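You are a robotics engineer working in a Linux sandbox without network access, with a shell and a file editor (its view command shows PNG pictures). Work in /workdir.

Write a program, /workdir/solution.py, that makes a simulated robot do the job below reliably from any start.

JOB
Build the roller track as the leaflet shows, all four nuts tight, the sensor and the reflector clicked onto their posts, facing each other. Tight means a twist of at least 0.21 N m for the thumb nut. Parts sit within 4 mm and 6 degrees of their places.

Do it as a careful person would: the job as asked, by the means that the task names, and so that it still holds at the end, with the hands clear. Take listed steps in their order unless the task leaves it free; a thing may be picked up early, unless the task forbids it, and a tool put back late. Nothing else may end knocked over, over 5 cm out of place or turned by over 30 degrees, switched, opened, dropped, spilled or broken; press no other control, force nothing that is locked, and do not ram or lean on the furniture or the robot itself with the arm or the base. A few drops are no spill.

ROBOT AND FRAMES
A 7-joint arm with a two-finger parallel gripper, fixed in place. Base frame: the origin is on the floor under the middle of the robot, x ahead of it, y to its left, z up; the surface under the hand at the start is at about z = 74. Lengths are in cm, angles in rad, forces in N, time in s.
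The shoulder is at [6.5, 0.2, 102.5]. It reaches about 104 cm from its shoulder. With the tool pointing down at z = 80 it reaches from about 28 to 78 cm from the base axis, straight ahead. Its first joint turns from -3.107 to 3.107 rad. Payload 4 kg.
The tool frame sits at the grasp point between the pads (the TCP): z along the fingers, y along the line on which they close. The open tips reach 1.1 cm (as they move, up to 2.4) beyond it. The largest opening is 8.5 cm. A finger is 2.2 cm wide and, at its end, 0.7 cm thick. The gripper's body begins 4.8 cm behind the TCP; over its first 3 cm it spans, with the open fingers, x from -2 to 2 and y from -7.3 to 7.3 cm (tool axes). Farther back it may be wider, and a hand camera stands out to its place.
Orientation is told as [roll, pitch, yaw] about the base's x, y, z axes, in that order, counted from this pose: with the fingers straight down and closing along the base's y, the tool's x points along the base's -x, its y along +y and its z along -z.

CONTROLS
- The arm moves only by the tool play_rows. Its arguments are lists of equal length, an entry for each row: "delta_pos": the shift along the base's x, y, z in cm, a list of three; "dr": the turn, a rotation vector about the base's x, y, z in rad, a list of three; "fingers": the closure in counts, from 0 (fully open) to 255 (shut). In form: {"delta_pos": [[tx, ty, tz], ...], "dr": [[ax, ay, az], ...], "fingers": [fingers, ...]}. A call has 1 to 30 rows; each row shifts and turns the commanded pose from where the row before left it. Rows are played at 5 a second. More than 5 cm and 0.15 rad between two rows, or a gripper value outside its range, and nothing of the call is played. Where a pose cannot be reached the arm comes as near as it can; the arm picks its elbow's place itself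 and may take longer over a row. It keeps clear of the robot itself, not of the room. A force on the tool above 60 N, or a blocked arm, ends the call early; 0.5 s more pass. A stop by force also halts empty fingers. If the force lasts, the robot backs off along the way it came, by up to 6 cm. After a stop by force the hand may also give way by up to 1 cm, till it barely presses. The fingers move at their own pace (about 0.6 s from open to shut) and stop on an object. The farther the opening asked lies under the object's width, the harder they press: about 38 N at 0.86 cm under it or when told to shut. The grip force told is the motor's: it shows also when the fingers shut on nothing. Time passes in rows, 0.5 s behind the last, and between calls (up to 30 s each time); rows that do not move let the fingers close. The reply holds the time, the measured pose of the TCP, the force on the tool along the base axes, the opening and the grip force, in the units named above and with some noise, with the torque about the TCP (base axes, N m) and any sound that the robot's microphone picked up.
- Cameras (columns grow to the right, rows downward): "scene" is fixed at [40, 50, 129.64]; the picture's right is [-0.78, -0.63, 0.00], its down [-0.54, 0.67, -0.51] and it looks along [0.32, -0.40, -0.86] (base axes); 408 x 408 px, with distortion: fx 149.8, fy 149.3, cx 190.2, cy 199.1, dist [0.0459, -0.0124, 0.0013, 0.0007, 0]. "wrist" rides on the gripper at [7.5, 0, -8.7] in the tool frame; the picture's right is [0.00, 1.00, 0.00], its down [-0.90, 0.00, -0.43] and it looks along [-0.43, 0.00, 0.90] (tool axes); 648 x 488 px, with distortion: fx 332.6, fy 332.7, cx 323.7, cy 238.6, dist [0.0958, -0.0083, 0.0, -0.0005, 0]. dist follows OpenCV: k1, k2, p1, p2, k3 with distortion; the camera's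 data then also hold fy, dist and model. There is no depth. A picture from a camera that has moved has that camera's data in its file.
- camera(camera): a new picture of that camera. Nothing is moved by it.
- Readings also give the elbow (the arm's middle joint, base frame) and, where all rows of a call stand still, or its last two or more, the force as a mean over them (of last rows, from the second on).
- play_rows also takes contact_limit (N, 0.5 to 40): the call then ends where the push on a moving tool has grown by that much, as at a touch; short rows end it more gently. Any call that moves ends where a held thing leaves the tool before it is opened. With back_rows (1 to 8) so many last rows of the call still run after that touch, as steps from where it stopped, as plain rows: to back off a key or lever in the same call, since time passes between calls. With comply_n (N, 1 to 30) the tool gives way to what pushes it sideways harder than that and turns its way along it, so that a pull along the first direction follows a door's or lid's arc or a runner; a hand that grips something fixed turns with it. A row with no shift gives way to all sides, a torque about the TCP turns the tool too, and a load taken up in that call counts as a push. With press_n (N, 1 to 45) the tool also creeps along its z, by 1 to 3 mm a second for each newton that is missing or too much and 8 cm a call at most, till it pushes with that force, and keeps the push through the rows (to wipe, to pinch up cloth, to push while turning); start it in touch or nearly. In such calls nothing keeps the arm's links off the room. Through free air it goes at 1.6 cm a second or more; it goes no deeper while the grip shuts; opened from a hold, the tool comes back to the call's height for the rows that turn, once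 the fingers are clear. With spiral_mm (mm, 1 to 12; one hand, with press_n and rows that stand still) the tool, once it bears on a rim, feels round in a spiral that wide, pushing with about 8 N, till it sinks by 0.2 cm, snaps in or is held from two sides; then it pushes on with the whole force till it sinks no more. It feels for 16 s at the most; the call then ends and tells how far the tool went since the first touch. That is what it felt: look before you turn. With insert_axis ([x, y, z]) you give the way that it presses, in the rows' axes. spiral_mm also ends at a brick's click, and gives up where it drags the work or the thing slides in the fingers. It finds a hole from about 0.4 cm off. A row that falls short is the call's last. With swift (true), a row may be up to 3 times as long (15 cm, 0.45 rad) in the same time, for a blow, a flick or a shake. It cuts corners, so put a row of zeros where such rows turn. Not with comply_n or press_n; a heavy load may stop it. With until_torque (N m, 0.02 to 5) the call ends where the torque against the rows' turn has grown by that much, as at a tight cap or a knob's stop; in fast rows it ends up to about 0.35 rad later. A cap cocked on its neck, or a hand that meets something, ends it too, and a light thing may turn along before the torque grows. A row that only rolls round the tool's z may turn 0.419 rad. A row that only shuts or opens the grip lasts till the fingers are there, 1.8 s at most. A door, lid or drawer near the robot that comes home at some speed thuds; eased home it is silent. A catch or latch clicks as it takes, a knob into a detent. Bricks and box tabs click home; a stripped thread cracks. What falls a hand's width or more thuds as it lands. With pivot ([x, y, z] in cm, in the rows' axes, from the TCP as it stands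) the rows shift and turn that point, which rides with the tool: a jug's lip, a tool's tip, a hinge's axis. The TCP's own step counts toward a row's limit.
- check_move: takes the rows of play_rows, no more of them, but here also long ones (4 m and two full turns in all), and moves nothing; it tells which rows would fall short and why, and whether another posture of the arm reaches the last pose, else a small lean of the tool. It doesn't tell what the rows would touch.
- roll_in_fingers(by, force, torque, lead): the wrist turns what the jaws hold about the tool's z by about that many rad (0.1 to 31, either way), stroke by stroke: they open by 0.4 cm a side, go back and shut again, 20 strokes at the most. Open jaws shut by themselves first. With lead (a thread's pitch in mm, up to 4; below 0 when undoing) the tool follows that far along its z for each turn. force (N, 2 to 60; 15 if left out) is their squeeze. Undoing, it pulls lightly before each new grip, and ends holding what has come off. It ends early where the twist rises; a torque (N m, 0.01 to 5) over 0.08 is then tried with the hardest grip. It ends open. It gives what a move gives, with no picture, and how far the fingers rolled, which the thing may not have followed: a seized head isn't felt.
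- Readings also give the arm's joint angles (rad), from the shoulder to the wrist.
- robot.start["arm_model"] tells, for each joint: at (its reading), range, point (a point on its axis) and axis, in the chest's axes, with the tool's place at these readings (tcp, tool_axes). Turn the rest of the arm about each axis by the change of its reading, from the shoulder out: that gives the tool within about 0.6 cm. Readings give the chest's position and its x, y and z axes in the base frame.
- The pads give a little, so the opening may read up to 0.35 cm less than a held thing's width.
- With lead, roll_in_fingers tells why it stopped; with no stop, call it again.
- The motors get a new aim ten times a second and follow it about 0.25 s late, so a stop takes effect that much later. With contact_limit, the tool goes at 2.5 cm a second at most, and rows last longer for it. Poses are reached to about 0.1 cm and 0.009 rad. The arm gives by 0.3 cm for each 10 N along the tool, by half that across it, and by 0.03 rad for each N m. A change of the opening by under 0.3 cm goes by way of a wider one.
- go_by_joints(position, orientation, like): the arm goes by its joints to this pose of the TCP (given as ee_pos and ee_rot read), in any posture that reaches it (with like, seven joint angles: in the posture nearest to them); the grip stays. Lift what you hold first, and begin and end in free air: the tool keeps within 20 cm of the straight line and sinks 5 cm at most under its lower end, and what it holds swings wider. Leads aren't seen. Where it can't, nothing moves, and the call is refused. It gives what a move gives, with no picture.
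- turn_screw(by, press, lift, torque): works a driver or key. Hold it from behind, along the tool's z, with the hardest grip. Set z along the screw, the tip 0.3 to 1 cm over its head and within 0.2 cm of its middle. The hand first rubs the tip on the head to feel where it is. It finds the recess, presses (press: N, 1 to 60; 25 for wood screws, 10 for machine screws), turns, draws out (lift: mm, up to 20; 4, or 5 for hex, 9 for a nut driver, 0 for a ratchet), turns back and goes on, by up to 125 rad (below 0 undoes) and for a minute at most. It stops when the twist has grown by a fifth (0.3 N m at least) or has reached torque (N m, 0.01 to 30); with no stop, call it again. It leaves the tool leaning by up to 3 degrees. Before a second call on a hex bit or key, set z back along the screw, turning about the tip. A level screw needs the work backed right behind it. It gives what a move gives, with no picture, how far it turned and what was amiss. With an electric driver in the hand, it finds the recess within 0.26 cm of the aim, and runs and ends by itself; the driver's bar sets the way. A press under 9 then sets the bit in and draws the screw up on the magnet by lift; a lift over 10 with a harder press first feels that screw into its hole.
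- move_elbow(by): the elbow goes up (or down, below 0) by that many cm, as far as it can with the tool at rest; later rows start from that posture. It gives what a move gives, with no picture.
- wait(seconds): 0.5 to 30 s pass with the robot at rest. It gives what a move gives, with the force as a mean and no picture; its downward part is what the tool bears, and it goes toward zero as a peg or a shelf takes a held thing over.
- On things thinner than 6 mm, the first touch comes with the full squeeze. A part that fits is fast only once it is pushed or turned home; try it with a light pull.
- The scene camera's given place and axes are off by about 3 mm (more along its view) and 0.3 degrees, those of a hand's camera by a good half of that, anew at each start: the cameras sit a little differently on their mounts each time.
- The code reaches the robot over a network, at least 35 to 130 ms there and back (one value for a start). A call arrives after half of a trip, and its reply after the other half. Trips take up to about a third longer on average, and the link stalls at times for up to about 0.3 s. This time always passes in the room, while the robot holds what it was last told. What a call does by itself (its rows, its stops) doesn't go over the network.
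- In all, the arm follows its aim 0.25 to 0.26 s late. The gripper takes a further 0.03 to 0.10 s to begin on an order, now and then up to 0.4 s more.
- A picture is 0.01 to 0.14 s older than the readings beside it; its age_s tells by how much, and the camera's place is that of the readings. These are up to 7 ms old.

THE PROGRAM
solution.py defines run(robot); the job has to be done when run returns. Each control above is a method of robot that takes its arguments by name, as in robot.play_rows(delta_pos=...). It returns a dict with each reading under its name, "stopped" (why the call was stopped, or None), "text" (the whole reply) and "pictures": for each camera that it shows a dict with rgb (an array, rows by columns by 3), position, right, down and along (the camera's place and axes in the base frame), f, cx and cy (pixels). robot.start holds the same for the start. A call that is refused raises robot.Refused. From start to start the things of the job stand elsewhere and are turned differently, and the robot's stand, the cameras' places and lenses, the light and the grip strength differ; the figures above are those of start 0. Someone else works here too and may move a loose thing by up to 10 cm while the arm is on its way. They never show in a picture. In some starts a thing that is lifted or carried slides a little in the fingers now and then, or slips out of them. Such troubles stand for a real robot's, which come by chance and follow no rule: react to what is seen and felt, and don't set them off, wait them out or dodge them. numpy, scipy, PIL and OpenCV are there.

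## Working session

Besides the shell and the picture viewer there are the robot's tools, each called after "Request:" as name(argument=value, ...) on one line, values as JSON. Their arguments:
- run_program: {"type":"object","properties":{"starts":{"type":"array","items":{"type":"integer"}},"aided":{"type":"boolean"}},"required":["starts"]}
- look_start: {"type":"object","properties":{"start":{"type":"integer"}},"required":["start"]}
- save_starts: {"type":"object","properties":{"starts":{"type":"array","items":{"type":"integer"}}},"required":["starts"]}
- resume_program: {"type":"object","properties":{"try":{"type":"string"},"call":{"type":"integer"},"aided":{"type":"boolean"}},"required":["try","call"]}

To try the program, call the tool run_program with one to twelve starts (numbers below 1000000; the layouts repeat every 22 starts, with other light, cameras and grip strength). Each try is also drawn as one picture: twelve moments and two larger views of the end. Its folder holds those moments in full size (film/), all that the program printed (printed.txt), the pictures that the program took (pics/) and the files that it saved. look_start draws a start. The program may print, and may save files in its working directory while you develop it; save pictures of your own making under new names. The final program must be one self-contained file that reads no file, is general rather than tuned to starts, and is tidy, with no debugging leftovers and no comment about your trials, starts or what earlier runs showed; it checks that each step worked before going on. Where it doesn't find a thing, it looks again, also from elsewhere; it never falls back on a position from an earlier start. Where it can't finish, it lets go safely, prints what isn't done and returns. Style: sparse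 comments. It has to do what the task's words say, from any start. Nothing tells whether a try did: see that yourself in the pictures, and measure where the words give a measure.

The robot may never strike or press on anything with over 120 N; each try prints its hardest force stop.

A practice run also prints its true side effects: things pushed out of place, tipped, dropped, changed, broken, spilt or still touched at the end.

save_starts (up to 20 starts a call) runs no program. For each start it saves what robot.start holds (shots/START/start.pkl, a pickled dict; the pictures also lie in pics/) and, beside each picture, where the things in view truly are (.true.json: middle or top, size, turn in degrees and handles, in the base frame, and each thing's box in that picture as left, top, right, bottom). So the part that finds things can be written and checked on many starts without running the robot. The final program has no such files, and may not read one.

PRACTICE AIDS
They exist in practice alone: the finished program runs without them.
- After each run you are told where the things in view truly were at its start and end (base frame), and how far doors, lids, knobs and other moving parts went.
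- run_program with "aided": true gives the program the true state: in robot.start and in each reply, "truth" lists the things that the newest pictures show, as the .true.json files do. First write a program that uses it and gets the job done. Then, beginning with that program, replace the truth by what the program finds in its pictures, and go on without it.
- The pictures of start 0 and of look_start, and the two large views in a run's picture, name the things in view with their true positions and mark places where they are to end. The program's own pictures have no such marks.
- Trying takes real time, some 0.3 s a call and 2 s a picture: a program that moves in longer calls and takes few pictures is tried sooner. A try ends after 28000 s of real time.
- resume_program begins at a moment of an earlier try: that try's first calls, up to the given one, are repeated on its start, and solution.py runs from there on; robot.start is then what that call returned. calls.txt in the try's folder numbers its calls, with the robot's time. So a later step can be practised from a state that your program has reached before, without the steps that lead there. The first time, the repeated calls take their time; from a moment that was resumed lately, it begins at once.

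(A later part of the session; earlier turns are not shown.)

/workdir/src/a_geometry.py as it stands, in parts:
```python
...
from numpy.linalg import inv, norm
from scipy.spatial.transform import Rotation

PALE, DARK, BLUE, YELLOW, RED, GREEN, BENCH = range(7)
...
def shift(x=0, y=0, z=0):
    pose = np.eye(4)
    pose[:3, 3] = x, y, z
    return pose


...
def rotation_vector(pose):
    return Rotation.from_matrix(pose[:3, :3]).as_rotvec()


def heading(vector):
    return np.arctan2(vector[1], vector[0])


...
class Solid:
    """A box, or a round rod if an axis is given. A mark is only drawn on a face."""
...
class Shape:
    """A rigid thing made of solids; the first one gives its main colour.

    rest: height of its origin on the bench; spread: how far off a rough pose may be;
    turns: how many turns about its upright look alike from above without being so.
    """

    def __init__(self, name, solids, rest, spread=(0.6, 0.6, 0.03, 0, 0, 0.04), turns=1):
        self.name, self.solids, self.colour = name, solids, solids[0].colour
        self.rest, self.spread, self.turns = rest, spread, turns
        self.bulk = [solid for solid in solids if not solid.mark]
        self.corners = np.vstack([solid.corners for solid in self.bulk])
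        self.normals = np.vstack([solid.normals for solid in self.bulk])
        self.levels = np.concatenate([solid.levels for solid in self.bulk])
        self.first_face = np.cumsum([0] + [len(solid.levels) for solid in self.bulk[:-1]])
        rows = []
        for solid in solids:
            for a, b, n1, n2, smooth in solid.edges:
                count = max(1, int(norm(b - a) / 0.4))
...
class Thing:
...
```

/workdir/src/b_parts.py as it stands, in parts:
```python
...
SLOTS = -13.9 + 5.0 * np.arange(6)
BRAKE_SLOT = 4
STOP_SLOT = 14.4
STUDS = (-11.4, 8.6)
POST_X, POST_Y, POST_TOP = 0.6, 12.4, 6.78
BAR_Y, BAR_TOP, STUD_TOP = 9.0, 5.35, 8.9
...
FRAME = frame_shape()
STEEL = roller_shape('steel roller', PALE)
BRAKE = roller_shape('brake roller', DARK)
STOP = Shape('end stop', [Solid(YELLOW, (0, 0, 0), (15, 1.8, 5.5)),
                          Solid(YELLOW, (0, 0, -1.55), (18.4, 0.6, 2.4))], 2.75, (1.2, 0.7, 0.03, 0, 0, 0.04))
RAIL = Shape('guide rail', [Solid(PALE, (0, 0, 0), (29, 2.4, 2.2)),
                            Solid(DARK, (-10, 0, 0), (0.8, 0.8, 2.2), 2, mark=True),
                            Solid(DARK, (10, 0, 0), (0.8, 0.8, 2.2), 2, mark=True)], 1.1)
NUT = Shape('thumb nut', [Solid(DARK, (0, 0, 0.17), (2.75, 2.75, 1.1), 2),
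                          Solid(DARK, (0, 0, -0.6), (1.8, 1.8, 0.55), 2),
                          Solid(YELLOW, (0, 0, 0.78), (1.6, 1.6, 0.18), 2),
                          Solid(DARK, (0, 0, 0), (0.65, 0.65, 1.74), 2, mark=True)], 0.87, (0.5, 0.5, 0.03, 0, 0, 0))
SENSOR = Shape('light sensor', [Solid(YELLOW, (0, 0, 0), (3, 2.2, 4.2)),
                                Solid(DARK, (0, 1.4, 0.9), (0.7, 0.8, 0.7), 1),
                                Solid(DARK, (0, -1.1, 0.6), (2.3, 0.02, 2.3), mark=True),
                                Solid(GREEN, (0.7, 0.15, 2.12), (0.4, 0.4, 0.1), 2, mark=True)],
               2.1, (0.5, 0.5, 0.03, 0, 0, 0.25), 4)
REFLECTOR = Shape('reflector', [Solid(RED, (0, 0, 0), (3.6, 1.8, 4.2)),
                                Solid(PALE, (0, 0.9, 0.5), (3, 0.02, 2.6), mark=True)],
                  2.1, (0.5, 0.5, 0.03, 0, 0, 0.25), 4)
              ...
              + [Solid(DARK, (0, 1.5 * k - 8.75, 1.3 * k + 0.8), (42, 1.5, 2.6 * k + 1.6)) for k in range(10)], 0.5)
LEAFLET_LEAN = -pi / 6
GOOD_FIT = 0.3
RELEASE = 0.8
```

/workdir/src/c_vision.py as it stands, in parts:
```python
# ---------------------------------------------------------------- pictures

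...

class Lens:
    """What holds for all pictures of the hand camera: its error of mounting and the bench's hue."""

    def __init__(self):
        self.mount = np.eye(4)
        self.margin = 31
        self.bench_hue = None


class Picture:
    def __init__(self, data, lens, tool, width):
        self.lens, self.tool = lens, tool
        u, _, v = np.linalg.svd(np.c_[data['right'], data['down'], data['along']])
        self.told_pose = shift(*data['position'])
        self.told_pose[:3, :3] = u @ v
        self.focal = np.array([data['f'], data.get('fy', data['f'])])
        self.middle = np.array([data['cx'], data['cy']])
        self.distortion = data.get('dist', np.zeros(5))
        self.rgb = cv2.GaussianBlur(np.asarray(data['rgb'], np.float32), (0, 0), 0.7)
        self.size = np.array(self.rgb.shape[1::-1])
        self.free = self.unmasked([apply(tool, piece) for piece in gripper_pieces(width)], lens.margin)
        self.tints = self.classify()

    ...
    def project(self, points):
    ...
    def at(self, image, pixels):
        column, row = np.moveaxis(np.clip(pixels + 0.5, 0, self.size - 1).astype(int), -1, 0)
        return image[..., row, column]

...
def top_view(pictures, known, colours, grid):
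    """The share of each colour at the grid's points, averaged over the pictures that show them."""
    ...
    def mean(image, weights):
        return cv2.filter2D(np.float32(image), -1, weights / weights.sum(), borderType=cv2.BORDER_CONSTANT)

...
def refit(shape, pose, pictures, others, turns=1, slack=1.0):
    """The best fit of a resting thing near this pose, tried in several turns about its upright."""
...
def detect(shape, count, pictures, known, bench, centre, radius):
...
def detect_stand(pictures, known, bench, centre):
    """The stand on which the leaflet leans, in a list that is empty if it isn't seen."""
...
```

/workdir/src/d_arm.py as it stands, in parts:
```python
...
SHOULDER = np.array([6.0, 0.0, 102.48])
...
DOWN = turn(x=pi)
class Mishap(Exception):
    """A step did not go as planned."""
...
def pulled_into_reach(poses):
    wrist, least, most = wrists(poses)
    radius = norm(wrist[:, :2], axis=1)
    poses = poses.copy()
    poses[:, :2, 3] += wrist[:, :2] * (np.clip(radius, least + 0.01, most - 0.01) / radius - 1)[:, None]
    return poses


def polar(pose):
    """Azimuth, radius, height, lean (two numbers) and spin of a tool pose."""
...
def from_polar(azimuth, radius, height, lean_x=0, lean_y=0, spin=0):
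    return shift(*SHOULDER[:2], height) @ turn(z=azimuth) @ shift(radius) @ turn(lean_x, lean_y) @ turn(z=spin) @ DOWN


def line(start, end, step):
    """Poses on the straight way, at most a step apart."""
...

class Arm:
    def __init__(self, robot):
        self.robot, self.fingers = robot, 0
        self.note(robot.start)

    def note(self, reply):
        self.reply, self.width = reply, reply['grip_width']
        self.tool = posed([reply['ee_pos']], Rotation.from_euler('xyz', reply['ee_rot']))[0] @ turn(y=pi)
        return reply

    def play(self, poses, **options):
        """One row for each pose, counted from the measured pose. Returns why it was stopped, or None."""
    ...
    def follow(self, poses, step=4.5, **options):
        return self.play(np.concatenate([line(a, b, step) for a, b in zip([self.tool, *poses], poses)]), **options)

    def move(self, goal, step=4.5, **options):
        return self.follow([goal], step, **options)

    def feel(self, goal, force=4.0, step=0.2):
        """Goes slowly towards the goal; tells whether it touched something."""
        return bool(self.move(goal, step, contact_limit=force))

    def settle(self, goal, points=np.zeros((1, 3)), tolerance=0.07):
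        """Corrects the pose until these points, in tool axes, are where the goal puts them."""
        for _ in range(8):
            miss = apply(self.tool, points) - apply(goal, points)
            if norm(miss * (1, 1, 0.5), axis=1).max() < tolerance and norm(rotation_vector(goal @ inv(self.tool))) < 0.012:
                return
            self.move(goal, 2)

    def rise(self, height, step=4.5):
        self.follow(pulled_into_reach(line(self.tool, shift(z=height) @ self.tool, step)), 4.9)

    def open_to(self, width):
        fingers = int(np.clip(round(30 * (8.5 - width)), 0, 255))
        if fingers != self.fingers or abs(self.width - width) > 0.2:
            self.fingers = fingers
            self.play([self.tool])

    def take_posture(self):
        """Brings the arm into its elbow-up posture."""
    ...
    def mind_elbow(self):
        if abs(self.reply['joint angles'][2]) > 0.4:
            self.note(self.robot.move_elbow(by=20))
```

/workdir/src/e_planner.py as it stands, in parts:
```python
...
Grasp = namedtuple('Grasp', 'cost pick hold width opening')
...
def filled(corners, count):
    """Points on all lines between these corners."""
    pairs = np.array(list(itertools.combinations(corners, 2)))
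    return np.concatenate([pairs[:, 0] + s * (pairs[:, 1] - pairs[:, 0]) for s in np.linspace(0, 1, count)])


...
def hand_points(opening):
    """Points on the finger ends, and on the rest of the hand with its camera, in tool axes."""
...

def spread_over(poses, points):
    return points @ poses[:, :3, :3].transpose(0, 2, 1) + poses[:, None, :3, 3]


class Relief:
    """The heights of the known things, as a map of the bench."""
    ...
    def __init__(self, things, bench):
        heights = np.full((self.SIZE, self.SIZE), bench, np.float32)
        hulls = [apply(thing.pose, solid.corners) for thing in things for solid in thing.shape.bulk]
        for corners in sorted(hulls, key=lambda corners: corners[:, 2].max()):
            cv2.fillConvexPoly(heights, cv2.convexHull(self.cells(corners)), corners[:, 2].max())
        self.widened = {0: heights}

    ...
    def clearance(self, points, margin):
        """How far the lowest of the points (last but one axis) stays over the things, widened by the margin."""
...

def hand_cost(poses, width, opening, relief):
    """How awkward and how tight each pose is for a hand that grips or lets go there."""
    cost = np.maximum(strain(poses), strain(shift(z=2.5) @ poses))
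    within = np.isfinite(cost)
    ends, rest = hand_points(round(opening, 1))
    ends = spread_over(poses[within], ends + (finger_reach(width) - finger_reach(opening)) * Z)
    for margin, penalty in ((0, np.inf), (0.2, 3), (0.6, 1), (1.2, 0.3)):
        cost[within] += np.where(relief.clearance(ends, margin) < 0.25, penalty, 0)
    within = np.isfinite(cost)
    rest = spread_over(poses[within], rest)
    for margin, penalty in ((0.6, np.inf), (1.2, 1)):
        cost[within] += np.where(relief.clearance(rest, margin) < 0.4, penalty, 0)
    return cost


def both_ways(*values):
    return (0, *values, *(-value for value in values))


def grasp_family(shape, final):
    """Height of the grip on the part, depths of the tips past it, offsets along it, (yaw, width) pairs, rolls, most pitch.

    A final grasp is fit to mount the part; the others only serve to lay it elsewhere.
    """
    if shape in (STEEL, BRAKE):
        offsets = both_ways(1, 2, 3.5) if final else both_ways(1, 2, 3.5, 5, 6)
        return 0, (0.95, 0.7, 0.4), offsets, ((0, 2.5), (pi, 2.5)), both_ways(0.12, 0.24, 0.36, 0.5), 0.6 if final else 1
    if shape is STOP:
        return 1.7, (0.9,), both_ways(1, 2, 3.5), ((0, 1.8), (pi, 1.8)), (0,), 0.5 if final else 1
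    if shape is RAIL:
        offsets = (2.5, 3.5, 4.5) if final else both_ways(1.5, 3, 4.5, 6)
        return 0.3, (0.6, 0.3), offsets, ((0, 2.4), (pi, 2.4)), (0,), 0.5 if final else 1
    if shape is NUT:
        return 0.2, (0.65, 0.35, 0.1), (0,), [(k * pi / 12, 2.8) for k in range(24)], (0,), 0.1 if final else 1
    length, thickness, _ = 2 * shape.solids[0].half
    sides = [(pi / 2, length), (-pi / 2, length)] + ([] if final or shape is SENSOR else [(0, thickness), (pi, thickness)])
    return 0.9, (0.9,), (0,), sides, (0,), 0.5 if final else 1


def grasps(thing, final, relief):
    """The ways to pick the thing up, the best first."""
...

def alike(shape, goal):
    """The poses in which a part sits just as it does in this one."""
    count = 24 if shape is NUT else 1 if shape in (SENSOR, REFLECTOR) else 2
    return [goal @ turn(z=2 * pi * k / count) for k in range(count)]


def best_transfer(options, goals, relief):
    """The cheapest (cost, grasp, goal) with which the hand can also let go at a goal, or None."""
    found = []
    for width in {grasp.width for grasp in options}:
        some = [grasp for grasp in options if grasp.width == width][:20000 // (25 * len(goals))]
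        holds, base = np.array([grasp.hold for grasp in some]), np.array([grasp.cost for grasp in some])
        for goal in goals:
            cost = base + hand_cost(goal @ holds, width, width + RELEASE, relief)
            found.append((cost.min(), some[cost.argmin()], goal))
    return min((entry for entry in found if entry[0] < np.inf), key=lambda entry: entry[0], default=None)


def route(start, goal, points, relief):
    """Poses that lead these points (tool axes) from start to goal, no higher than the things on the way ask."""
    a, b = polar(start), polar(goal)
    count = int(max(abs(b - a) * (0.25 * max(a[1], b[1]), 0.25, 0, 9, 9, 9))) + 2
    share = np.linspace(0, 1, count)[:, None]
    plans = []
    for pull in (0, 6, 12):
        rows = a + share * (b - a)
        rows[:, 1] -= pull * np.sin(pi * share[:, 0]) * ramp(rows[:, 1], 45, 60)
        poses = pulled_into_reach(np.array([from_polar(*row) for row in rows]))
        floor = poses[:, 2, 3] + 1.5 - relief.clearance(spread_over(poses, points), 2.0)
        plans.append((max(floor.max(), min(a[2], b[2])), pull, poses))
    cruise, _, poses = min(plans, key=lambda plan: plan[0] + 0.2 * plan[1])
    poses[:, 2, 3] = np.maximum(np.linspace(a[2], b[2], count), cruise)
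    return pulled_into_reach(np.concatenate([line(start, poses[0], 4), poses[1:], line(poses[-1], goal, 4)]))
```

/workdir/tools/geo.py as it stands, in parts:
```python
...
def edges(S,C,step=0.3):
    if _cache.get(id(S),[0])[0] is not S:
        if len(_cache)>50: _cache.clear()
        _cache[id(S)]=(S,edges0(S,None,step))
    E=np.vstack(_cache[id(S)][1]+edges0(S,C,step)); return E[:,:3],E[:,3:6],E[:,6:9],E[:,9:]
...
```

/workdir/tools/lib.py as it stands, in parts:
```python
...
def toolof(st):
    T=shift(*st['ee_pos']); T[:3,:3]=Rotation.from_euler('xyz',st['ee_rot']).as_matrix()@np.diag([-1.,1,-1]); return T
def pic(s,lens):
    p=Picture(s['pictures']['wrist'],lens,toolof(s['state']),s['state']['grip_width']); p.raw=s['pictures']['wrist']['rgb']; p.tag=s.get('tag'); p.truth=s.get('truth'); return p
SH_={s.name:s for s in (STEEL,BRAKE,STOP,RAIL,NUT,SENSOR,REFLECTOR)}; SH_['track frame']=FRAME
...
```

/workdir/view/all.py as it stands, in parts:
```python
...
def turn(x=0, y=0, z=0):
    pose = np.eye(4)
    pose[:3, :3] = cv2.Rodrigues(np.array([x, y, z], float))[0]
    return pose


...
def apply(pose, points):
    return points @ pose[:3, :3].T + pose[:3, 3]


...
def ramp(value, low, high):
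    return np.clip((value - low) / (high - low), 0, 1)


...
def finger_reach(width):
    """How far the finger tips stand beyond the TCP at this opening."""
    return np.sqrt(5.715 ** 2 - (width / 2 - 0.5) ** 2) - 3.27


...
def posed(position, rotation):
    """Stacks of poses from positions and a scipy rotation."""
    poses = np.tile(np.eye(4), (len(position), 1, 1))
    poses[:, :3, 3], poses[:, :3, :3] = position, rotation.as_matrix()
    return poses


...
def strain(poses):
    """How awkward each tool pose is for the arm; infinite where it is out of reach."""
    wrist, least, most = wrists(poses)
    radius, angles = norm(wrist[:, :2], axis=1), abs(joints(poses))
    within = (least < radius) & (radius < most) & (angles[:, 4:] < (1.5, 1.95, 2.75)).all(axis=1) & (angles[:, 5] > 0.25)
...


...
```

```bash
cd /workdir && python - <<'E'
s=open('src/e_planner.py').read()
i=s.index('def hand_cost'); j=s.index('def alike')
s=s[:i]+'''def hand_cost(poses, width, opening, relief):
    """How awkward and how tight each pose is for a hand that grips or lets go there."""
    cost = strain(poses)
    within = np.isfinite(cost)
    gap = spread_over(poses[within], tip_corners(width))[..., 2].min(axis=1) - relief.bench
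    cost[within] += np.where(gap < 0.05, np.inf, 2 * ramp(gap, 0.35, 0))
    ends, rest = hand_points(round(opening, 1))
    ends = ends + (finger_reach(width) - finger_reach(opening)) * Z
    for points, over, penalties in ((ends, 0.2, (np.inf, 3, 1, 0.3)), (rest, 0.5, (np.inf, np.inf, 2, 1))):
        within = np.isfinite(cost)
        points = spread_over(poses[within], points)
        for margin, penalty in zip((0, 0.2, 0.6, 1.2), penalties):
            cost[within] += np.where(relief.clearance(points, margin) < over, penalty, 0)
    return cost


def both_ways(*values):
    return (0, *values, *(-value for value in values))


def grasp_family(shape, final):
    """Height of the grip on the part, depths of the tips past it, offsets along it, yaws, most pitch, most roll.

    A final grasp is fit to mount the part; the others only serve to lay it elsewhere.
    """
    if shape in (STEEL, BRAKE):
        if final:
            return 0, (0.95, 0.7), both_ways(1, 2, 3.5), (0, pi), 0.6, 0.5
        return 0, (0.95, 0.7, 0.45, 0.25), both_ways(2, 4, 6), (0, pi), 0.8, 0.5
    if shape is STOP:
        return 1.7, (0.9,), both_ways(1, 2, 3.5), (0, pi), 0.5 if final else 0.8, 0 if final else 0.2
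    if shape is RAIL:
        if final:
            return 0.3, (0.6, 0.3), (2.5, 3.5, 4.5), (0, pi), 0.5, 0
        return 0.3, (0.6, 0.3), both_ways(2, 4, 6, 8), (0, pi), 0.8, 0.4
    if shape is NUT:
        return 0.2, (0.65, 0.35, 0.1), (0,), np.arange(24) * pi / 12, 0.1 if final else 1, 0
    if final:
        return 0.9, (0.9,), (0,), (pi / 2, -pi / 2), 0.5, 0
    return 0.9, (0.9,), (0,), (pi / 2, -pi / 2, 0, pi), 0.8, 0.3


def grasps(thing, final, relief):
    """The ways to pick the thing up, the best first."""
    shape = thing.shape
    height, depths, offsets, yaws, most_pitch, most_roll = grasp_family(shape, final)
    pitches = [p for p in both_ways(0.03, 0.06, 0.1, 0.15, 0.22, *np.arange(3, 11) / 10) if abs(p) <= most_pitch]
    rolls = [r for r in both_ways(0.1, 0.2, 0.3, 0.4, 0.5) if abs(r) <= most_roll]
    depth, offset, roll, pitch = np.array(list(itertools.product(depths, offsets, rolls, pitches))).T
    base = 4 * abs(pitch) + 0.4 * (abs(offset) - min(np.abs(offsets))) + 4 * (depths[0] - depth)
    base += abs(roll) * (4 if shape in (STEEL, BRAKE) else 15)
    own = Relief([thing], 0)
    found = []
    for yaw in yaws:
        across = apply(turn(z=-yaw), shape.corners)[:, 1]
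        width = round(np.ptp(across), 1)
        grip = np.c_[offset, 0 * offset + (across.min() + across.max()) / 2, 0 * offset + height]
        picks, holds = (turn(z=yaw) @ posed(grip, Rotation.from_euler('XY', np.c_[r, pitch])) @ DOWN
                        @ posed(np.outer(depth - finger_reach(width), Z), Rotation.identity()) for r in (roll, 0 * roll))
        poses = thing.pose @ picks
        lowest = spread_over(poses, tip_corners(width))[..., 2].min(axis=1)
        rough = np.where(lowest > relief.bench + 0.05, base + strain(poses), np.inf)
        order = np.argsort(rough)[:min(np.isfinite(rough).sum(), 400)]
        order = order[own.clearance(spread_over(poses[order], hand_points(width)[1]), 0) > 0.2]
        for slack, penalty in ((1.5, 0), (0.9, 0.8)):
            cost = base[order] + penalty + hand_cost(poses[order], width, width + slack, relief)
            found += [Grasp(c, picks[k], holds[k], width, width + slack) for c, k in zip(cost, order) if c < np.inf]
    return sorted(found, key=lambda grasp: grasp.cost)


'''+s[j:]
s=s.replace('''def spread_over(''','''def tip_corners(width):
    return np.array(list(itertools.product((-1.1, 1.1), (-width / 2 - 0.7, width / 2 + 0.7), [finger_reach(width)])))


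def spread_over(''')
s=s.replace("""        heights = np.full((self.SIZE, self.SIZE), bench, np.float32)
""","""        self.bench = bench
        heights = np.full((self.SIZE, self.SIZE), bench - 0.5, np.float32)
""")
open('src/e_planner.py','w').write(s)
E
export OMP_NUM_THREADS=1; (python tools/t_plan.py "range(11)" > view/o1.txt 2>&1 &) ; python tools/t_plan.py "range(11,22)"; sleep 10; cat view/o1.txt
```

```text
[ 0.3 60.  90.   0.3 -0.2  2. ] [[ 0.13  0.71  0.    1.38 -0.41  0.94  2.39]] [ 0.13  0.71  0.    1.38 -0.41  0.94  2.39]
11 16s  ro0.3 ro0.3 ro0.6 ro0.6 ro2.5 ro0.4 st0.1 ra1.3 ra3.4 nu0.0 nu0.0 nu0.0 nu0.0 re0.1 se0.0
12 15s  ro0.4 ro0.7 ro0.7 ro0.4 ro0.4 ro2.7 st0.1 ra1.3 ra1.3 nu0.0 nu0.0 nu0.0 nu0.1 re0.7 se0.8
13 12s  ro0.4 ro0.7 ro0.7 ro1.0 ro0.4 [rol r88 9.1] st0.1 [rai r62 3.2] ra1.9 [nut r65 0.0] nu0.8 nu0.0 [nut r80 2.3] re0.1 se1.0
14 15s  ro0.4 ro0.7 ro0.7 ro0.9 ro6.5 ro0.4 st0.1 ra2.8 ra3.2 nu0.0 nu0.0 nu0.0 [nut r80 2.3] re0.1 se1.1
15 14s  ro0.4 ro0.7 ro0.5 ro0.9 ro0.4 ro0.9 st0.1 ra1.3 ra2.0 nu0.0 nu0.0 nu0.0 [nut r76 1.2] re2.3 se0.1
16 14s  ro0.4 ro0.7 ro0.7 ro0.4 ro0.4 ro1.6 st0.1 ra1.3 ra1.3 nu0.0 nu0.0 nu0.1 nu0.4 re0.1 se0.6
17 13s  ro0.4 ro0.7 ro0.7 ro0.4 ro0.3 ro2.0 st0.0 ra1.4 ra1.3 nu0.0 nu0.2 [nut r77 1.6] [nut r77 1.6] re1.7 se0.1
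18 12s  ro0.3 ro0.6 ro0.6 ro0.3 ro0.3 ro1.6 st0.1 ra1.3 ra1.3 nu0.0 nu0.0 [nut r76 1.2] [nut r78 1.7] re0.1 se1.1
19 12s  ro0.3 ro0.6 ro0.6 ro0.3 ro0.3 ro3.8 st1.1 ra1.3 ra3.4 nu0.0 nu0.0 nu0.0 [nut r82 2.8] re0.0 se1.0
20 13s  ro0.4 ro0.7 ro0.4 ro1.4 ro0.3 ro1.7 st0.0 ra1.3 ra3.1 nu0.0 nu0.0 nu0.0 [nut r84 3.1] re2.4 se0.0
21 11s  ro0.4 ro0.7 ro0.7 ro0.4 ro0.4 ro4.9 st0.1 ra2.5 ra7.7 nu0.3 nu0.0 [nut r80 2.3] [nut r87 3.7] re0.6 se2.5
[ 0.3 60.  90.   0.3 -0.2  2. ] [[ 0.13  0.71  0.    1.38 -0.41  0.94  2.39]] [ 0.13  0.71  0.    1.38 -0.41  0.94  2.39]
0 15s  ro0.1 ro0.7 ro0.7 ro0.9 ro0.4 ro2.0 st0.1 ra1.3 ra1.3 nu0.0 nu0.0 nu0.7 nu0.9 [ref r57 0.0] se0.0
1 13s  ro0.4 ro0.7 ro0.9 ro0.4 ro0.4 ro0.9 st0.1 ra1.3 ra2.2 nu0.0 nu0.4 [nut r80 2.3] [nut r91 5.2] re1.2 se2.0
2 13s  ro0.4 ro0.7 ro0.4 ro0.9 ro0.4 ro3.7 st0.1 ra1.3 ra2.1 nu0.0 nu0.0 nu0.0 nu0.3 re1.9 [sen r50 0.0]
3 11s  ro0.4 ro0.7 ro0.7 ro0.8 ro0.4 [rol r85 6.7] st0.1 ra1.7 ra6.5 nu0.0 nu0.0 [nut r85 3.5] [nut r76 1.3] [ref r72 0.3] se0.1
4 12s  ro0.4 ro0.7 ro0.4 ro0.9 ro0.4 [rol r83 6.0] st0.1 ra1.3 ra1.7 nu0.0 nu0.0 nu0.2 [nut r78 1.6] re0.4 [sen r80 1.2]
5 14s  ro0.4 ro0.7 ro0.9 ro1.2 ro0.4 ro1.6 st0.1 ra3.6 ra1.3 nu0.9 nu0.3 nu0.0 [nut r78 2.1] re2.9 se0.9
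6 16s  ro0.4 ro1.0 ro0.8 ro1.7 ro0.4 ro5.3 st0.1 ra1.3 ra3.1 nu0.0 nu0.0 nu0.0 nu0.0 re0.0 se0.1
7 13s  ro0.4 ro0.4 ro0.7 ro0.7 ro0.4 ro2.0 st0.1 ra1.7 ra2.1 nu0.0 nu0.0 nu0.4 [nut r78 1.6] re1.1 se2.6
8 13s  ro0.4 ro0.7 ro0.4 ro0.9 ro0.4 ro1.0 st1.5 ra4.9 [rai r86 8.5] nu0.0 nu0.0 [nut r87 4.1] [nut r84 2.8] re1.1 se0.1
9 14s  ro0.4 ro0.4 ro0.7 ro0.4 ro0.9 ro2.0 st0.1 ra1.3 ra2.0 nu0.0 nu0.0 nu0.0 nu0.0 re1.1 se0.3
10 13s  ro0.3 ro0.6 ro0.7 ro0.6 ro0.4 ro4.3 st0.1 ra1.3 ra1.8 nu0.0 nu0.0 nu0.0 nu0.0 re0.1 se0.3
```

```bash
cd /workdir && python - <<'E'
s=open('src/a_geometry.py').read()
s=s.replace('''    rest: height of its origin on the bench; spread: how far off a rough pose may be;
    turns: how many turns about its upright look alike from above without being so.
    """

    def __init__(self, name, solids, rest, spread=(0.6, 0.6, 0.03, 0, 0, 0.04), turns=1):
        self.name, self.solids, self.colour = name, solids, solids[0].colour
        self.rest, self.spread, self.turns = rest, spread, turns
''','''    rest: height of its origin on the bench; spread: how far off a rough pose may be;
    turns: how many turns about its upright look alike from above; symmetry: how many are alike.
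    """

    def __init__(self, name, solids, rest, spread=(0.6, 0.6, 0.03, 0, 0, 0.04), turns=1, symmetry=2):
        self.name, self.solids, self.colour = name, solids, solids[0].colour
        self.rest, self.spread, self.turns, self.symmetry = rest, spread, turns, symmetry
''')
open('src/a_geometry.py','w').write(s)
s=open('src/b_parts.py').read()
s=s.replace("2, mark=True)], 0.87, (0.5, 0.5, 0.03, 0, 0, 0))","2, mark=True)],\n            0.87, (0.5, 0.5, 0.03, 0, 0, 0), symmetry=24)")
s=s.replace("0.25), 4)","0.25), turns=4, symmetry=1)")
s=s.replace("GOOD_FIT = 0.3\nRELEASE = 0.8\n",'''GOOD_FIT = 0.36
RELEASE = 0.8

# pose: in frame axes; entry: how far over its place the part first meets the frame.
Place = namedtuple('Place', 'name shape pose entry')
ACROSS = turn(z=pi / 2)
PLACES = (
    [Place(f'roller {k + 1}', BRAKE if k == BRAKE_SLOT else STEEL, shift(x, 0, 4.75) @ ACROSS, 1.85)
     for k, x in enumerate(SLOTS)]
    + [Place('end stop', STOP, shift(STOP_SLOT, 0, 5.7) @ ACROSS, 2.4)]
    + [Place(f'rail {k + 1}', RAIL, shift(np.mean(STUDS), y, 6.45), 3.55) for k, y in enumerate((BAR_Y, -BAR_Y))]
    + [Place(f'nut {k + 1}', NUT, shift(x, y, 8.42), 1.35)
       for k, (y, x) in enumerate(itertools.product((BAR_Y, -BAR_Y), STUDS))]
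    + [Place('reflector', REFLECTOR, shift(POST_X, -POST_Y, 8.9), 1.0),
       Place('sensor', SENSOR, shift(POST_X, POST_Y, 8.9), 1.0)])
''')
open('src/b_parts.py','w').write(s)
s=open('src/e_planner.py').read()
s=s.replace("""    found = []
    for yaw in yaws:""","""    found = {}
    for yaw in yaws:""")
s=s.replace("""            found += [Grasp(c, picks[k], holds[k], width, width + slack) for c, k in zip(cost, order) if c < np.inf]
    return sorted(found, key=lambda grasp: grasp.cost)
""","""            for price, k in zip(cost, order):
                kind = round(4 * yaw * shape.symmetry / (2 * pi)) % 4, depth[k], offset[k], pitch[k]
                if price < (found[kind].cost if kind in found else np.inf):
                    found[kind] = Grasp(price, picks[k], holds[k], width, width + slack)
    return sorted(found.values(), key=lambda grasp: grasp.cost)[:200]
""")
s=s.replace("""    count = 24 if shape is NUT else 1 if shape in (SENSOR, REFLECTOR) else 2
    return [goal @ turn(z=2 * pi * k / count) for k in range(count)]
""","""    return [goal @ turn(z=2 * pi * k / shape.symmetry) for k in range(shape.symmetry)]
""")
s=s.replace("[:20000 // (25 * len(goals))]","")
s=s.replace("width = round(np.ptp(across), 1)","width = 2.8 if shape is NUT else round(np.ptp(across), 1)")
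s=s.replace("""    return pulled_into_reach(np.concatenate([line(start, poses[0], 4), poses[1:], line(poses[-1], goal, 4)]))
""","""    legs = line(start, poses[0], 4), poses, poses[[-1, -1]], line(poses[-1], goal, 4)
    return pulled_into_reach(np.concatenate(legs))
""")
open('src/e_planner.py','w').write(s)
s=open('src/c_vision.py').read()
s=s.replace('''    """What holds for all pictures of the hand camera: its error of mounting and the bench's hue."""

    def __init__(self):
        self.mount = np.eye(4)
''','''    """What holds for all pictures of the hand camera: its place on the tool, the error of that, and the bench's hue."""

    def __init__(self, on_tool):
        self.on_tool, self.mount = on_tool, np.eye(4)
''')
s=s.replace('''class Lens:''','''def camera_pose(data):
    u, _, v = np.linalg.svd(np.c_[data['right'], data['down'], data['along']])
    pose = shift(*data['position'])
    pose[:3, :3] = u @ v
    return pose


class Lens:''')
s=s.replace('''    def __init__(self, data, lens, tool, width):
        self.lens, self.tool = lens, tool
        u, _, v = np.linalg.svd(np.c_[data['right'], data['down'], data['along']])
        self.told_pose = shift(*data['position'])
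        self.told_pose[:3, :3] = u @ v
''','''    def __init__(self, data, lens, width):
        self.lens, self.told_pose = lens, camera_pose(data)
        self.tool = self.told_pose @ inv(lens.on_tool)
''').replace("apply(tool, piece)","apply(self.tool, piece)")
s+='''def facing(thing, picture):
    """The sensor or reflector turned so that its window is where the picture shows it; None if neither side shows."""
    window = next(solid for solid in thing.shape.solids if solid.mark)
    patch = window.centre + 0.6 * window.half * np.array(list(itertools.product(np.linspace(-1, 1, 7), [0], (-1, 0, 1))))
    for pose, other in itertools.permutations((thing.pose, thing.pose @ turn(z=pi))):
        eye = apply(inv(pose), picture.pose[:3, 3]) - window.centre
        pixels = picture.project(apply(pose, patch))
        pixels = pixels[picture.at(picture.free, pixels)]
        if eye[1] * np.sign(window.centre[1]) > 0.25 * norm(eye) and len(pixels) > 8:
            plain = picture.at(picture.tints[thing.shape.colour], pixels).mean() > 128
            return Thing(thing.shape, other if plain else pose, thing.quality)
    return None


'''
open('src/c_vision.py','w').write(s)
s=open('tools/lib.py').read()
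s=s.replace("    p=Picture(s['pictures']['wrist'],lens,toolof(s['state']),s['state']['grip_width']);","    if lens.on_tool is None: lens.on_tool=inv(toolof(s['state']))@camera_pose(s['pictures']['wrist'])\n    p=Picture(s['pictures']['wrist'],lens,s['state']['grip_width']);")
open('tools/lib.py','w').write(s)
E
sed -i 's/Lens()/Lens(None)/' tools/t_*.py
cat > src/f_bench.py <<'E'
# ---------------------------------------------------------------- finding and moving things

class Bench:
    """What is known of the things on the bench, and the ways to look at them and to move them."""

    def __init__(self, robot):
        self.robot, self.arm = robot, Arm(robot)
        self.lens = Lens(inv(self.arm.tool) @ camera_pose(robot.start['pictures']['wrist']))
        self.height = 74.0
        self.frame, self.built = None, []
        self.stand, self.loose, self.snags, self.free_spots = [], [], [], []
        self.held = self.grasp = self.home = None

    def fixed(self):
        if self.frame is None:
            return []
        return [self.frame] + self.stand + [Thing(place.shape, self.frame.pose @ place.pose) for place in self.built]

    def others(self, thing=None):
        return self.fixed() + [other for other in self.loose if other is not thing]

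    def relief(self, without=None):
        return Relief(self.others(without) + self.snags, self.height)

    def look(self):
        return Picture(self.robot.camera(camera='wrist')['pictures']['wrist'], self.lens, self.arm.width)

    def travel(self, goal, opening=None):
        arm = self.arm
        points = list(hand_points(round(max(arm.width, opening or 0), 1)))
        if self.held:
            points.append(apply(self.held.pose, self.held.shape.edges[::5, :3]))
        if opening:
            arm.fingers = finger_counts(opening)
        stopped = arm.follow(route(arm.tool, goal, np.vstack(points), self.relief()))
        self.check_hold()
        if stopped:
            raise Mishap(f'the arm was stopped on its way: {stopped}')
        arm.mind_elbow()

    def look_from(self, pose):
        self.travel(pose, 8.5)
        return self.look()

    # -- the scene as a whole

    def frame_views(self):
        azimuth, radius = polar(self.frame.pose)[:2]
        return [self.look_from(from_polar(azimuth, radius, self.height + 23.5, spin=spin) @ shift(2))
                for spin in (-2.3, -0.8, 0.8, 2.3)]

    def find_frame(self):
        """Finds the frame, and learns from it how the camera sits on the hand."""
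        azimuth = polar(self.arm.tool)[0]
        for height, aside in itertools.product((112, 104), (0, 0.5, -0.5, 1.0, -1.0, 1.6, -1.6)):
            picture = self.look_from(from_polar(azimuth + aside, 56, height, 0, -0.38))
            for found in detect(FRAME, 1, [picture], [], self.height, picture.tool[:3, 3], 50):
                self.frame = found
                pictures = [picture] + self.frame_views()
                self.frame = fit(FRAME, found.pose, pictures, (0.3, 0.3, 0.02, 0, 0, 0.01), self.fixed()[1:],
                                 mount_spread=(0.15, 0.15, 0.15, 0.003, 0.003, 0.003))
                if self.frame.quality > 0.45:
                    self.lens.margin = 7
                    return
                self.frame, self.lens.mount = None, np.eye(4)
        raise Mishap('the frame was not found')

    def survey(self, variant=0):
        """Looks over the whole bench and finds all parts that are not built in yet."""
        azimuth = polar(self.frame.pose)[0] + (0, 0.25, -0.25)[variant % 3]
        asides, lower = np.array((0.9, 0.3, -0.3, -0.9)), 4 * (variant % 3)
        views = [from_polar(azimuth + aside, 48, 110 - lower) for aside in asides]
        views += [from_polar(azimuth - aside, 65, 113 - lower, 0, -0.44) for aside in asides]
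        pictures = [self.look_from(view) for view in views]
        centre, self.loose = self.frame.place, []
        self.stand = self.stand or detect_stand(pictures, self.fixed(), self.height, centre)
        for shape in (RAIL, STOP, STEEL, BRAKE, SENSOR, REFLECTOR, NUT):
            count = sum(place.shape is shape for place in PLACES) - sum(place.shape is shape for place in self.built)
            if count:
                self.loose += detect(shape, count, pictures, self.others(), self.height, centre, 70)
        if not len(self.free_spots):
            self.free_spots = self.bare_spots(pictures)

    def bare_spots(self, pictures):
        """Points, 1 cm apart, at which there is only bench under the known things."""
        steps = np.arange(-90, 91.0)
        grid = np.stack(np.broadcast_arrays(steps, steps[:, None], self.height), axis=2)
        (bare,), seen = top_view(pictures, self.others(), (BENCH,), grid)
        in_view = (norm(grid[..., :2], axis=2) > 25) & (norm(grid - self.frame.place, axis=2) < 62)
        free = in_view & (cv2.blur(np.float32(bare + ~seen), (5, 5)) > 0.75)
        for thing in self.loose:
            if thing.shape in (STEEL, BRAKE) and thing.place[2] > self.height + 2:
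                free &= (abs(apply(inv(thing.pose), grid))[..., :2] > (8, 9)).any(axis=2)
        return grid[free]

    # -- single things

    def replace(self, thing, found):
        self.loose = [found if other is thing else other for other in self.loose if found or other is not thing]
        return found

    def inspect(self, thing, grasp):
        """Measures the thing from close by; searches round about if it is no longer there."""
        shape, others = thing.shape, self.others(thing)
        tool = thing.pose @ grasp.pick
        picture = self.look_from(tool @ shift(z=-11 - 0.5 * shape.corners[:, 0].max()))
        found = refit(shape, thing.pose, [picture], others, slack=0.6)
        if found.quality < 0.5:
            pictures = [picture, self.look_from(tool @ shift(z=-26))]
            nearby = detect(shape, 1, pictures, others, self.height, thing.place, 22)
            found = max([refit(shape, thing.pose, pictures, others)] + nearby, key=lambda thing: thing.quality)
            if found.quality < GOOD_FIT:
                self.replace(thing, None)
                raise Mishap(f'the {shape.name} is not where it was')
        self.replace(thing, found)
        if norm(found.place - thing.place) > 3:
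            raise Mishap(f'the {shape.name} has been moved')
        return self.replace(found, self.find_window(found, picture)) if shape in (SENSOR, REFLECTOR) else found

    def find_window(self, thing, picture):
        """Tells the front of the sensor or reflector from its back."""
        views = np.array([thing.pose @ turn(z=yaw + aside) @ turn(y=lean) @ DOWN @ shift(z=-13)
                          for yaw in (pi / 2, -pi / 2) for aside in (0, 0.6, -0.6) for lean in (0.3, 0.1)])
        views = pulled_into_reach(views)
        for view in views[np.argsort(strain(views))]:
            turned = facing(thing, picture)
            if turned:
                return refit(thing.shape, turned.pose, [picture], self.others(thing), slack=0.3)
            picture = self.look_from(view)
        raise Mishap(f'the front of the {thing.shape.name} cannot be seen')

    def pick(self, thing, grasp):
        arm, shape = self.arm, thing.shape
        tips = apply(thing.pose @ grasp.pick, tip_corners(grasp.opening))
        over = shift(z=thing.place[2] + shape.corners[:, 2].max() + 1.0 - tips[:, 2].min())
        self.travel(over @ thing.pose @ grasp.pick, grasp.opening)
        found = fit(shape, thing.pose, [self.look()], np.array(shape.spread) * 0.3, self.others(thing))
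        if found.quality < 0.3 or norm(found.place - thing.place) > 0.8:
            raise Mishap(f'the {shape.name} is not where it was')
        thing = self.replace(thing, found)
        goal = thing.pose @ grasp.pick
        arm.settle(pulled_into_reach((over @ goal)[None])[0], tolerance=0.12)
        if not arm.feel(goal, step=0.3):
            arm.settle(goal, tolerance=0.1)
        elif arm.tool[2, 3] - goal[2, 3] < 0.5:
            arm.open_to(grasp.width + 0.3)
            arm.feel(goal)
        else:
            self.snags += [Thing(SNAG, shift(*tip)) for tip in apply(arm.tool, tip_corners(grasp.opening))]
            raise Mishap(f'something is in the way of the fingers at the {shape.name}')
        arm.open_to(0)
        if not -0.45 < arm.width - grasp.width < 0.7:
            arm.open_to(grasp.opening)
            raise Mishap(f'the fingers missed the {shape.name}')
        miss = (inv(arm.tool) @ goal)[:3, 3]
        self.held, self.grasp, self.home = Thing(shape, shift(miss[0], 0, miss[2]) @ inv(grasp.hold)), grasp, thing
        self.replace(thing, None)
        arm.rise(3, 1.5)
        self.check_hold()

    def check_hold(self):
        if self.held and self.arm.width < 0.5:
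            shape, self.held = self.held.shape, None
            self.loose.append(self.home)
            raise Mishap(f'the {shape.name} slipped out of the fingers')

    def gauge(self):
        """Measures how the part sits in the fingers. Returns the picture."""
        picture, held = self.look(), self.held
        closing = abs(held.pose[1, :3])
        spread = np.r_[0.5 - 0.42 * closing, 0.01 + 0.06 * closing]
        found = fit(held.shape, picture.tool @ held.pose, [picture], spread)
        if found.quality > 0.3:
            self.held = Thing(held.shape, inv(picture.tool) @ found.pose, found.quality)
        return picture

    def holding_at(self, pose, lift=0.0):
        """The tool pose that holds the part this far over that pose."""
        return shift(z=lift) @ pose @ inv(self.held.pose)

    def let_go(self):
        self.held = None
        self.arm.open_to(self.grasp.width + RELEASE)
        self.arm.rise(4, 1)

    def put_down(self, pose):
        shape = self.held.shape
        self.travel(self.holding_at(pose, 2.5))
        self.gauge()
        self.arm.move(self.holding_at(pose, 1.2))
        self.arm.feel(self.holding_at(pose, -0.8), 3)
        self.loose.append(Thing(shape, pose))
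        self.let_go()

    def resting_poses(self, thing, goal):
        """Free poses on the bench within easy reach, the handiest first."""
        shape, relief = thing.shape, self.relief(thing)
        spots = self.free_spots[(self.free_spots[:, :2] % 2 == 0).all(axis=1)]
        radii = norm(spots[:, :2] - SHOULDER[:2], axis=1)
        rest = -shape.corners[:, 2].min()
        turns = np.arange(-6, 6) * pi / 6 if shape is not NUT else [0]
        spots, turns = np.repeat(spots[(radii > 36) & (radii < 68)], len(turns), axis=0), np.array(turns)
        turns = np.resize(turns, len(spots))
        yaws = turns + np.arctan2(spots[:, 1], spots[:, 0] - SHOULDER[0]) + heading(goal[:2, 0]) - polar(goal)[0]
        poses = posed(spots + rest * Z, Rotation.from_rotvec(np.outer(yaws, Z)))
        half = shape.corners.max(axis=0) + (1.5, 1.5, 0)
        outline = spread_over(poses, filled(half * [(1, 1, 0), (1, -1, 0), (-1, -1, 0), (-1, 1, 0)], 9) - rest * Z)
        free = relief.clearance(outline, 2.0) > 0
        free[free] = KDTree(self.free_spots).query(outline[free])[0].max(axis=1) < 0.8
        order = np.argsort(norm(spots - thing.place, axis=1) + 6 * abs(turns))
        chosen = []
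        for pose in poses[order[free[order]]]:
            if all(norm(pose[:3, 3] - other[:3, 3]) > 5 or pose[:3, 0] @ other[:3, 0] < 0.8 for other in chosen):
                chosen.append(pose)
                yield pose

    def plan(self, thing, goals):
        """(cost, grasp, goal) for mounting the thing at once, or None."""
        relief = self.relief(thing)
        return best_transfer(grasps(thing, True, relief), goals, relief)

    def restage(self, thing, goals):
        """Lays the thing down where it can be gripped for mounting."""
        relief = self.relief(thing)
        options = grasps(thing, False, relief)
        for pose in itertools.islice(self.resting_poses(thing, goals[0]), 40 if options else 0):
            first = best_transfer(options, alike(thing.shape, pose), relief)
            if first and best_transfer(grasps(Thing(thing.shape, pose), True, relief), goals, relief):
                self.pick(thing, first[1])
                return self.put_down(first[2])
        self.snags = []
        raise Mishap(f'no way was found to grip the {thing.shape.name}')

    def fetch(self, place):
        """Takes up a part for this place. Returns its pose there, in frame axes."""
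        goals = alike(place.shape, self.frame.pose @ place.pose)
        for _ in range(3):
            choices = []
            for thing in self.loose:
                if thing.shape is place.shape:
                    cost, grasp, _ = self.plan(thing, goals) or (None, None, None)
                    if grasp is None:
                        spare = Grasp(20, DOWN, DOWN, 0, 0)
                        grasp = (grasps(thing, False, self.relief(thing)) + [spare])[0]
                        cost = 20 + grasp.cost
                    choices.append((cost, thing, grasp))
            if not choices:
                raise Mishap(f'no {place.shape.name} is in sight')
            thing = self.inspect(*min(choices, key=lambda choice: choice[0])[1:])
            plan = self.plan(thing, goals)
            if plan:
                self.pick(thing, plan[1])
                return inv(self.frame.pose) @ plan[2]
            self.restage(thing, goals)
        raise Mishap(f'the {place.shape.name} cannot be gripped for mounting')


E
cat > src/g_job.py <<'E'
# ---------------------------------------------------------------- the job

class Job(Bench):
    def align(self, place, pose):
        """Holds the part just over its entry, measuring it and the frame in one picture. Returns the tool's goal."""
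        self.travel(self.holding_at(self.frame.pose @ pose, place.entry + 1.8))
        picture = self.gauge()
        others = self.others()[1:] + [Thing(place.shape, picture.tool @ self.held.pose)]
        frame = fit(FRAME, self.frame.pose, [picture], (0.12, 0.12, 0.03, 0, 0, 0.004), others)
        if frame.quality < 0.3:
            raise Mishap('the frame is not where it was')
        self.frame = frame
        goal = self.holding_at(frame.pose @ pose)
        ends = np.outer((-0.7, 0.7), X) * place.shape.corners[:, 0].max()
        self.arm.settle(shift(z=place.entry + 0.35) @ goal, apply(self.held.pose, ends))
        self.check_hold()
        return goal

    def gap(self, goal):
        centre = self.held.place
        return apply(self.arm.tool, centre)[2] - apply(goal, centre)[2]

    def search(self, force, width=3):
        """Feels round in a spiral until the part sinks, then pushes it down."""
        self.arm.play([self.arm.tool], press_n=force, spiral_mm=width, insert_axis=[0, 0, -1])
        self.check_hold()

    def lay_in(self, goal):
        self.arm.feel(shift(z=-0.2) @ goal)
        if self.gap(goal) > 0.3:
            self.search(9)
        return self.gap(goal) < 0.3

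    def click_on(self, goal):
        arm = self.arm
        arm.feel(shift(z=0.3) @ goal)
        self.search(20)
        if self.gap(goal) > 0.45:
            return False
        arm.play([arm.tool])
        return arm.feel(shift(z=0.8) @ arm.tool, 4, 0.08)

    def screw_on(self, goal):
        arm = self.arm
        arm.feel(shift(z=0.6) @ goal, 3)
        self.search(6)
        if self.gap(goal) > 1.1:
            return False
        self.held = None
        for _ in range(6):
            reply = arm.note(self.robot.roll_in_fingers(by=15, force=15, torque=0.3, lead=1))
            if 'twist' in (reply['stopped'] or '') or arm.width < 2:
                break
        return True

    def in_place(self, place, pictures):
        """Measures the part at its place. One that is there but not home is noted as loose."""
        goal = self.frame.pose @ place.pose
        others = [other for other in self.others() if norm(other.place - goal[:3, 3]) > 0.1]
        found = fit(place.shape, goal, pictures, (0.3, 0.3, 0.5, 0.02, 0.05, 0.02), others)
        ends = np.outer((-0.7, 0.7), X) * place.shape.corners[:, 0].max()
        if found.quality > GOOD_FIT and norm(apply(found.pose, ends) - apply(goal, ends), axis=1).max() < 0.38:
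            return True
        self.loose.append(found)
        return False

    def mount(self, place):
        seat = {NUT: self.screw_on, SENSOR: self.click_on, REFLECTOR: self.click_on}.get(place.shape, self.lay_in)
        pose = self.fetch(place)
        if not any(seat(self.align(place, pose)) for _ in range(4)):
            raise Mishap(f'{place.name} does not go into its place')
        self.let_go()
        if not self.in_place(place, [self.look_from(self.arm.tool @ shift(z=-8))]):
            raise Mishap(f'{place.name} does not sit in its place')
        self.built.append(place)

    def make_safe(self):
        """Lays down what the hand holds, and lifts the hand clear."""
        self.arm.rise(4, 1)
        if self.held:
            self.put_down(self.home.pose)

    def build(self):
        self.arm.take_posture()
        self.find_frame()
        self.survey()
        for place in PLACES:
            for attempt in range(8):
                try:
                    if not any(thing.shape is place.shape for thing in self.loose):
                        self.survey(attempt)
                    self.mount(place)
                    break
                except Mishap as mishap:
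                    print(f'{place.name}: {mishap}')
                    self.make_safe()
            else:
                raise Mishap(f'gave up on {place.name}')


def run(robot):
    job = Job(robot)
    try:
        job.build()
    except (Mishap, robot.Refused) as trouble:
        print(trouble)
    job.make_safe()
    missing = [place.name for place in PLACES if not any(place is done for done in job.built)]
    print('Not done: ' + ', '.join(missing) if missing else 'The roller track is built.')
E
python - <<'E'
s=open('src/d_arm.py').read()
s=s.replace('''class Arm:''','''def finger_counts(width):
    return int(np.clip(round(30 * (8.5 - width)), 0, 255))


class Arm:''')
s=s.replace('''        fingers = int(np.clip(round(30 * (8.5 - width)), 0, 255))
        if fingers != self.fingers or abs(self.width - width) > 0.2:
            self.fingers = fingers
            self.play([self.tool])
''','''        self.fingers = finger_counts(width)
        self.play([self.tool])
''')
open('src/d_arm.py','w').write(s)
s=open('src/a_geometry.py').read()
s=s.replace("from scipy.spatial.transform","from scipy.spatial import KDTree\nfrom scipy.spatial.transform")
open('src/a_geometry.py','w').write(s)
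s=open('src/b_parts.py').read()
s=s.replace("LEAFLET_LEAN =","SNAG = Shape('something felt', [Solid(DARK, (0, 0, 0), (1.4, 1.4, 0.2))], 0)\nLEAFLET_LEAN =")
open('src/b_parts.py','w').write(s)
E
cat > tools/tail.py <<'E'


# ---- debug tail (development only)
import pickle, time, sys, traceback, os
_LOG = open('log.txt', 'w'); _state = {'t': 0, 'truth': None, 'n': 0, 'pics': []}
def _log(*a): print('%7.1f' % _state['t'], *a, file=_LOG, flush=True)
_r = lambda v, k=2: np.round(v, k).tolist()
class _Robot:
    def __init__(s, r): s._r = r; s.start = r.start; s.Refused = r.Refused; s.n = 0; _state['truth'] = r.start.get('truth')
    def __getattr__(s, name):
        f = getattr(s._r, name)
        def g(**k):
            s.n += 1
            try: o = f(**k)
            except s.Refused as e: _log('  REFUSED', name, e); raise
            _state['t'] = o.get('time', _state['t'])
            if name == 'camera':
                _state['truth'] = o.get('truth'); _state['data'] = o['pictures']['wrist']
            else:
                opts = {a: b for a, b in k.items() if a not in ('delta_pos', 'dr', 'fingers', 'position', 'orientation', 'like')}
                extra = {a: b for a, b in o.items() if a not in ('stopped', 'text', 'time', 'ee_pos', 'ee_rot', 'force', 'moment', 'grip_width', 'finger_force', 'joint angles', 'elbow', 'chest position', 'chest axes', 'pictures', 'truth') and not a.startswith('stopped in')}
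                d = _r(np.sum(k['delta_pos'], axis=0)) + [len(k['delta_pos'])] if 'delta_pos' in k else ''
                _log('   .%d' % s.n, name[:9], d, opts or '', o['ee_pos'], 'F', o['force'], 'Mz', o['moment'][2], 'w', o['grip_width'], 'j3/7', o['joint angles'][2], o['joint angles'][6], (o['stopped'] or '')[:150], extra or '')
            return o
        return g
def _true(shape, place):
    T = [t for t in _state['truth'] or [] if t['name'] == {'frame': 'track frame'}.get(shape.name, shape.name)]
    if not T: return ''
    t = min(T, key=lambda t: norm(np.array(t['centre']) - place)); c = np.array(t['centre'], float)
    if shape is SENSOR: c = c + apply(turn(z=np.radians(t['yaw'])), np.array([0, -.33, 0]))
    if shape is FRAME: c[2] = 74
    return 'err %s yaw %s tilt %s' % (_r(place - c), t['yaw'], t['tilt'])
_fit = fit
def fit(shape, pose, pictures, spread, others=(), mount_spread=(0,) * 6):
    t = _fit(shape, pose, pictures, spread, others, mount_spread)
    who = sys._getframe(1).f_code.co_name
    if who not in ('refit', '<listcomp>'):
        _log('  fit', who, shape.name, 'pic', [p.number for p in pictures], 'q %.2f' % t.quality, _r(t.place), 'moved', _r(apply(inv(pose), t.place)), _r(rotation_vector(inv(pose) @ t.pose), 3), _true(shape, t.place))
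    if len(pictures) <= 5 and who not in ('refit', '<listcomp>'):
        pickle.dump(dict(who=who, shape=shape.name, pose=pose, found=t.pose, spread=spread, pics=[p.number for p in pictures], others=[(o.shape.name, o.pose) for o in others], mount=pictures[0].lens.mount, t=_state['t']), _FITS); _FITS.flush()
    return t
_FITS = open('fits.pkl', 'wb'); _PICS = open('pics.pkl', 'wb')
_look = Bench.look
def _look2(self):
    p = _look(self); p.number = _state['n']; _state['n'] += 1
    d = dict(_state['data']); d['rgb'] = cv2.imencode('.jpg', np.ascontiguousarray(d['rgb'][..., ::-1]), [cv2.IMWRITE_JPEG_QUALITY, 97, cv2.IMWRITE_JPEG_SAMPLING_FACTOR, cv2.IMWRITE_JPEG_SAMPLING_FACTOR_444])[1]
    pickle.dump(dict(data=d, width=self.arm.width, truth=_state['truth'], t=_state['t'], lens=dict(self.lens.__dict__), known=[(o.shape.name, o.pose) for o in self.others()]), _PICS); _PICS.flush()
    _log('  pic', p.number); return p
Bench.look = _look2
def _trace(cls, name, show):
    f = getattr(cls, name)
    def g(self, *a, **k):
        try: o = f(self, *a, **k)
        except Mishap as e:
            if not hasattr(e, 'seen'): e.seen = 1; _log('!!', name, e)
            raise
        if show: _log('>', name, show(self, o, *a, **k))
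        return o
    setattr(cls, name, g)
_th = lambda t: '%s q%.2f %s yaw %.0f %s' % (t.shape.name, t.quality, _r(t.place), np.degrees(heading(t.pose[:3, 0])), _true(t.shape, t.place))
_trace(Bench, 'survey', lambda s, o, *a: ''.join('\n          ' + _th(t) for t in s.stand + s.loose))
_trace(Bench, 'find_frame', lambda s, o: _th(s.frame) + str((_r(s.lens.mount[:3, 3]), _r(rotation_vector(s.lens.mount), 3))))
_trace(Bench, 'inspect', lambda s, o, *a: _th(o))
_trace(Bench, 'pick', lambda s, o, t, g: 'cost %.1f opening %.1f hold %s %s' % (g.cost, g.opening, _r(s.held.place), _r(polar(t.pose @ g.pick)[1:])))
_trace(Bench, 'put_down', lambda s, o, p: _r(p[:3, 3]))
_trace(Bench, 'travel', None)
for _n in ('lay_in', 'click_on', 'screw_on'): _trace(Job, _n, lambda s, o, g: '%s gap %.2f' % (o, (s.arm.tool - g)[2, 3]))
_trace(Job, 'mount', lambda s, o, p: '======== ' + p.name)
_run = run
def run(robot):
    try: _run(_Robot(robot))
    except Exception: _log(traceback.format_exc()); print(traceback.format_exc()[-700:])
E
cat > tools/mk.py <<'E'
import sys,glob
s=''.join(open(f).read() for f in sorted(glob.glob('/workdir/src/*.py')))
if 'clean' not in sys.argv: s+=open('/workdir/tools/tail.py').read()
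for a in sys.argv[1:]:
    if a.endswith('.py'): s+=open(a).read()
compile(s,'solution.py','exec'); open('/workdir/solution.py','w').write(s); print(len(s.splitlines()),'lines')
E
python tools/mk.py && python -m pyflakes solution.py 2>&1 | head; OMP_NUM_THREADS=1 python tools/t_plan.py "[13,0]"
```

```text
1243 lines
python3.13: No module named pyflakes
[ 0.3 60.  90.   0.3 -0.2  2. ] [[ 0.13  0.71  0.    1.38 -0.41  0.94  2.39]] [ 0.13  0.71  0.    1.38 -0.41  0.94  2.39]
13 6s  ro0.4 ro0.7 ro0.7 ro1.0 ro0.4 [rol r88 9.1] st0.1 [rai r62 3.2] ra1.9 nu1.1 nu0.4 nu0.0 [nut r80 2.3] re0.1 se1.0
0 6s  ro0.1 ro0.7 ro0.7 ro0.9 ro0.4 ro2.0 st0.1 ra1.3 ra1.3 nu0.0 nu0.0 nu0.7 nu0.9 [ref r57 0.0] se0.0
```

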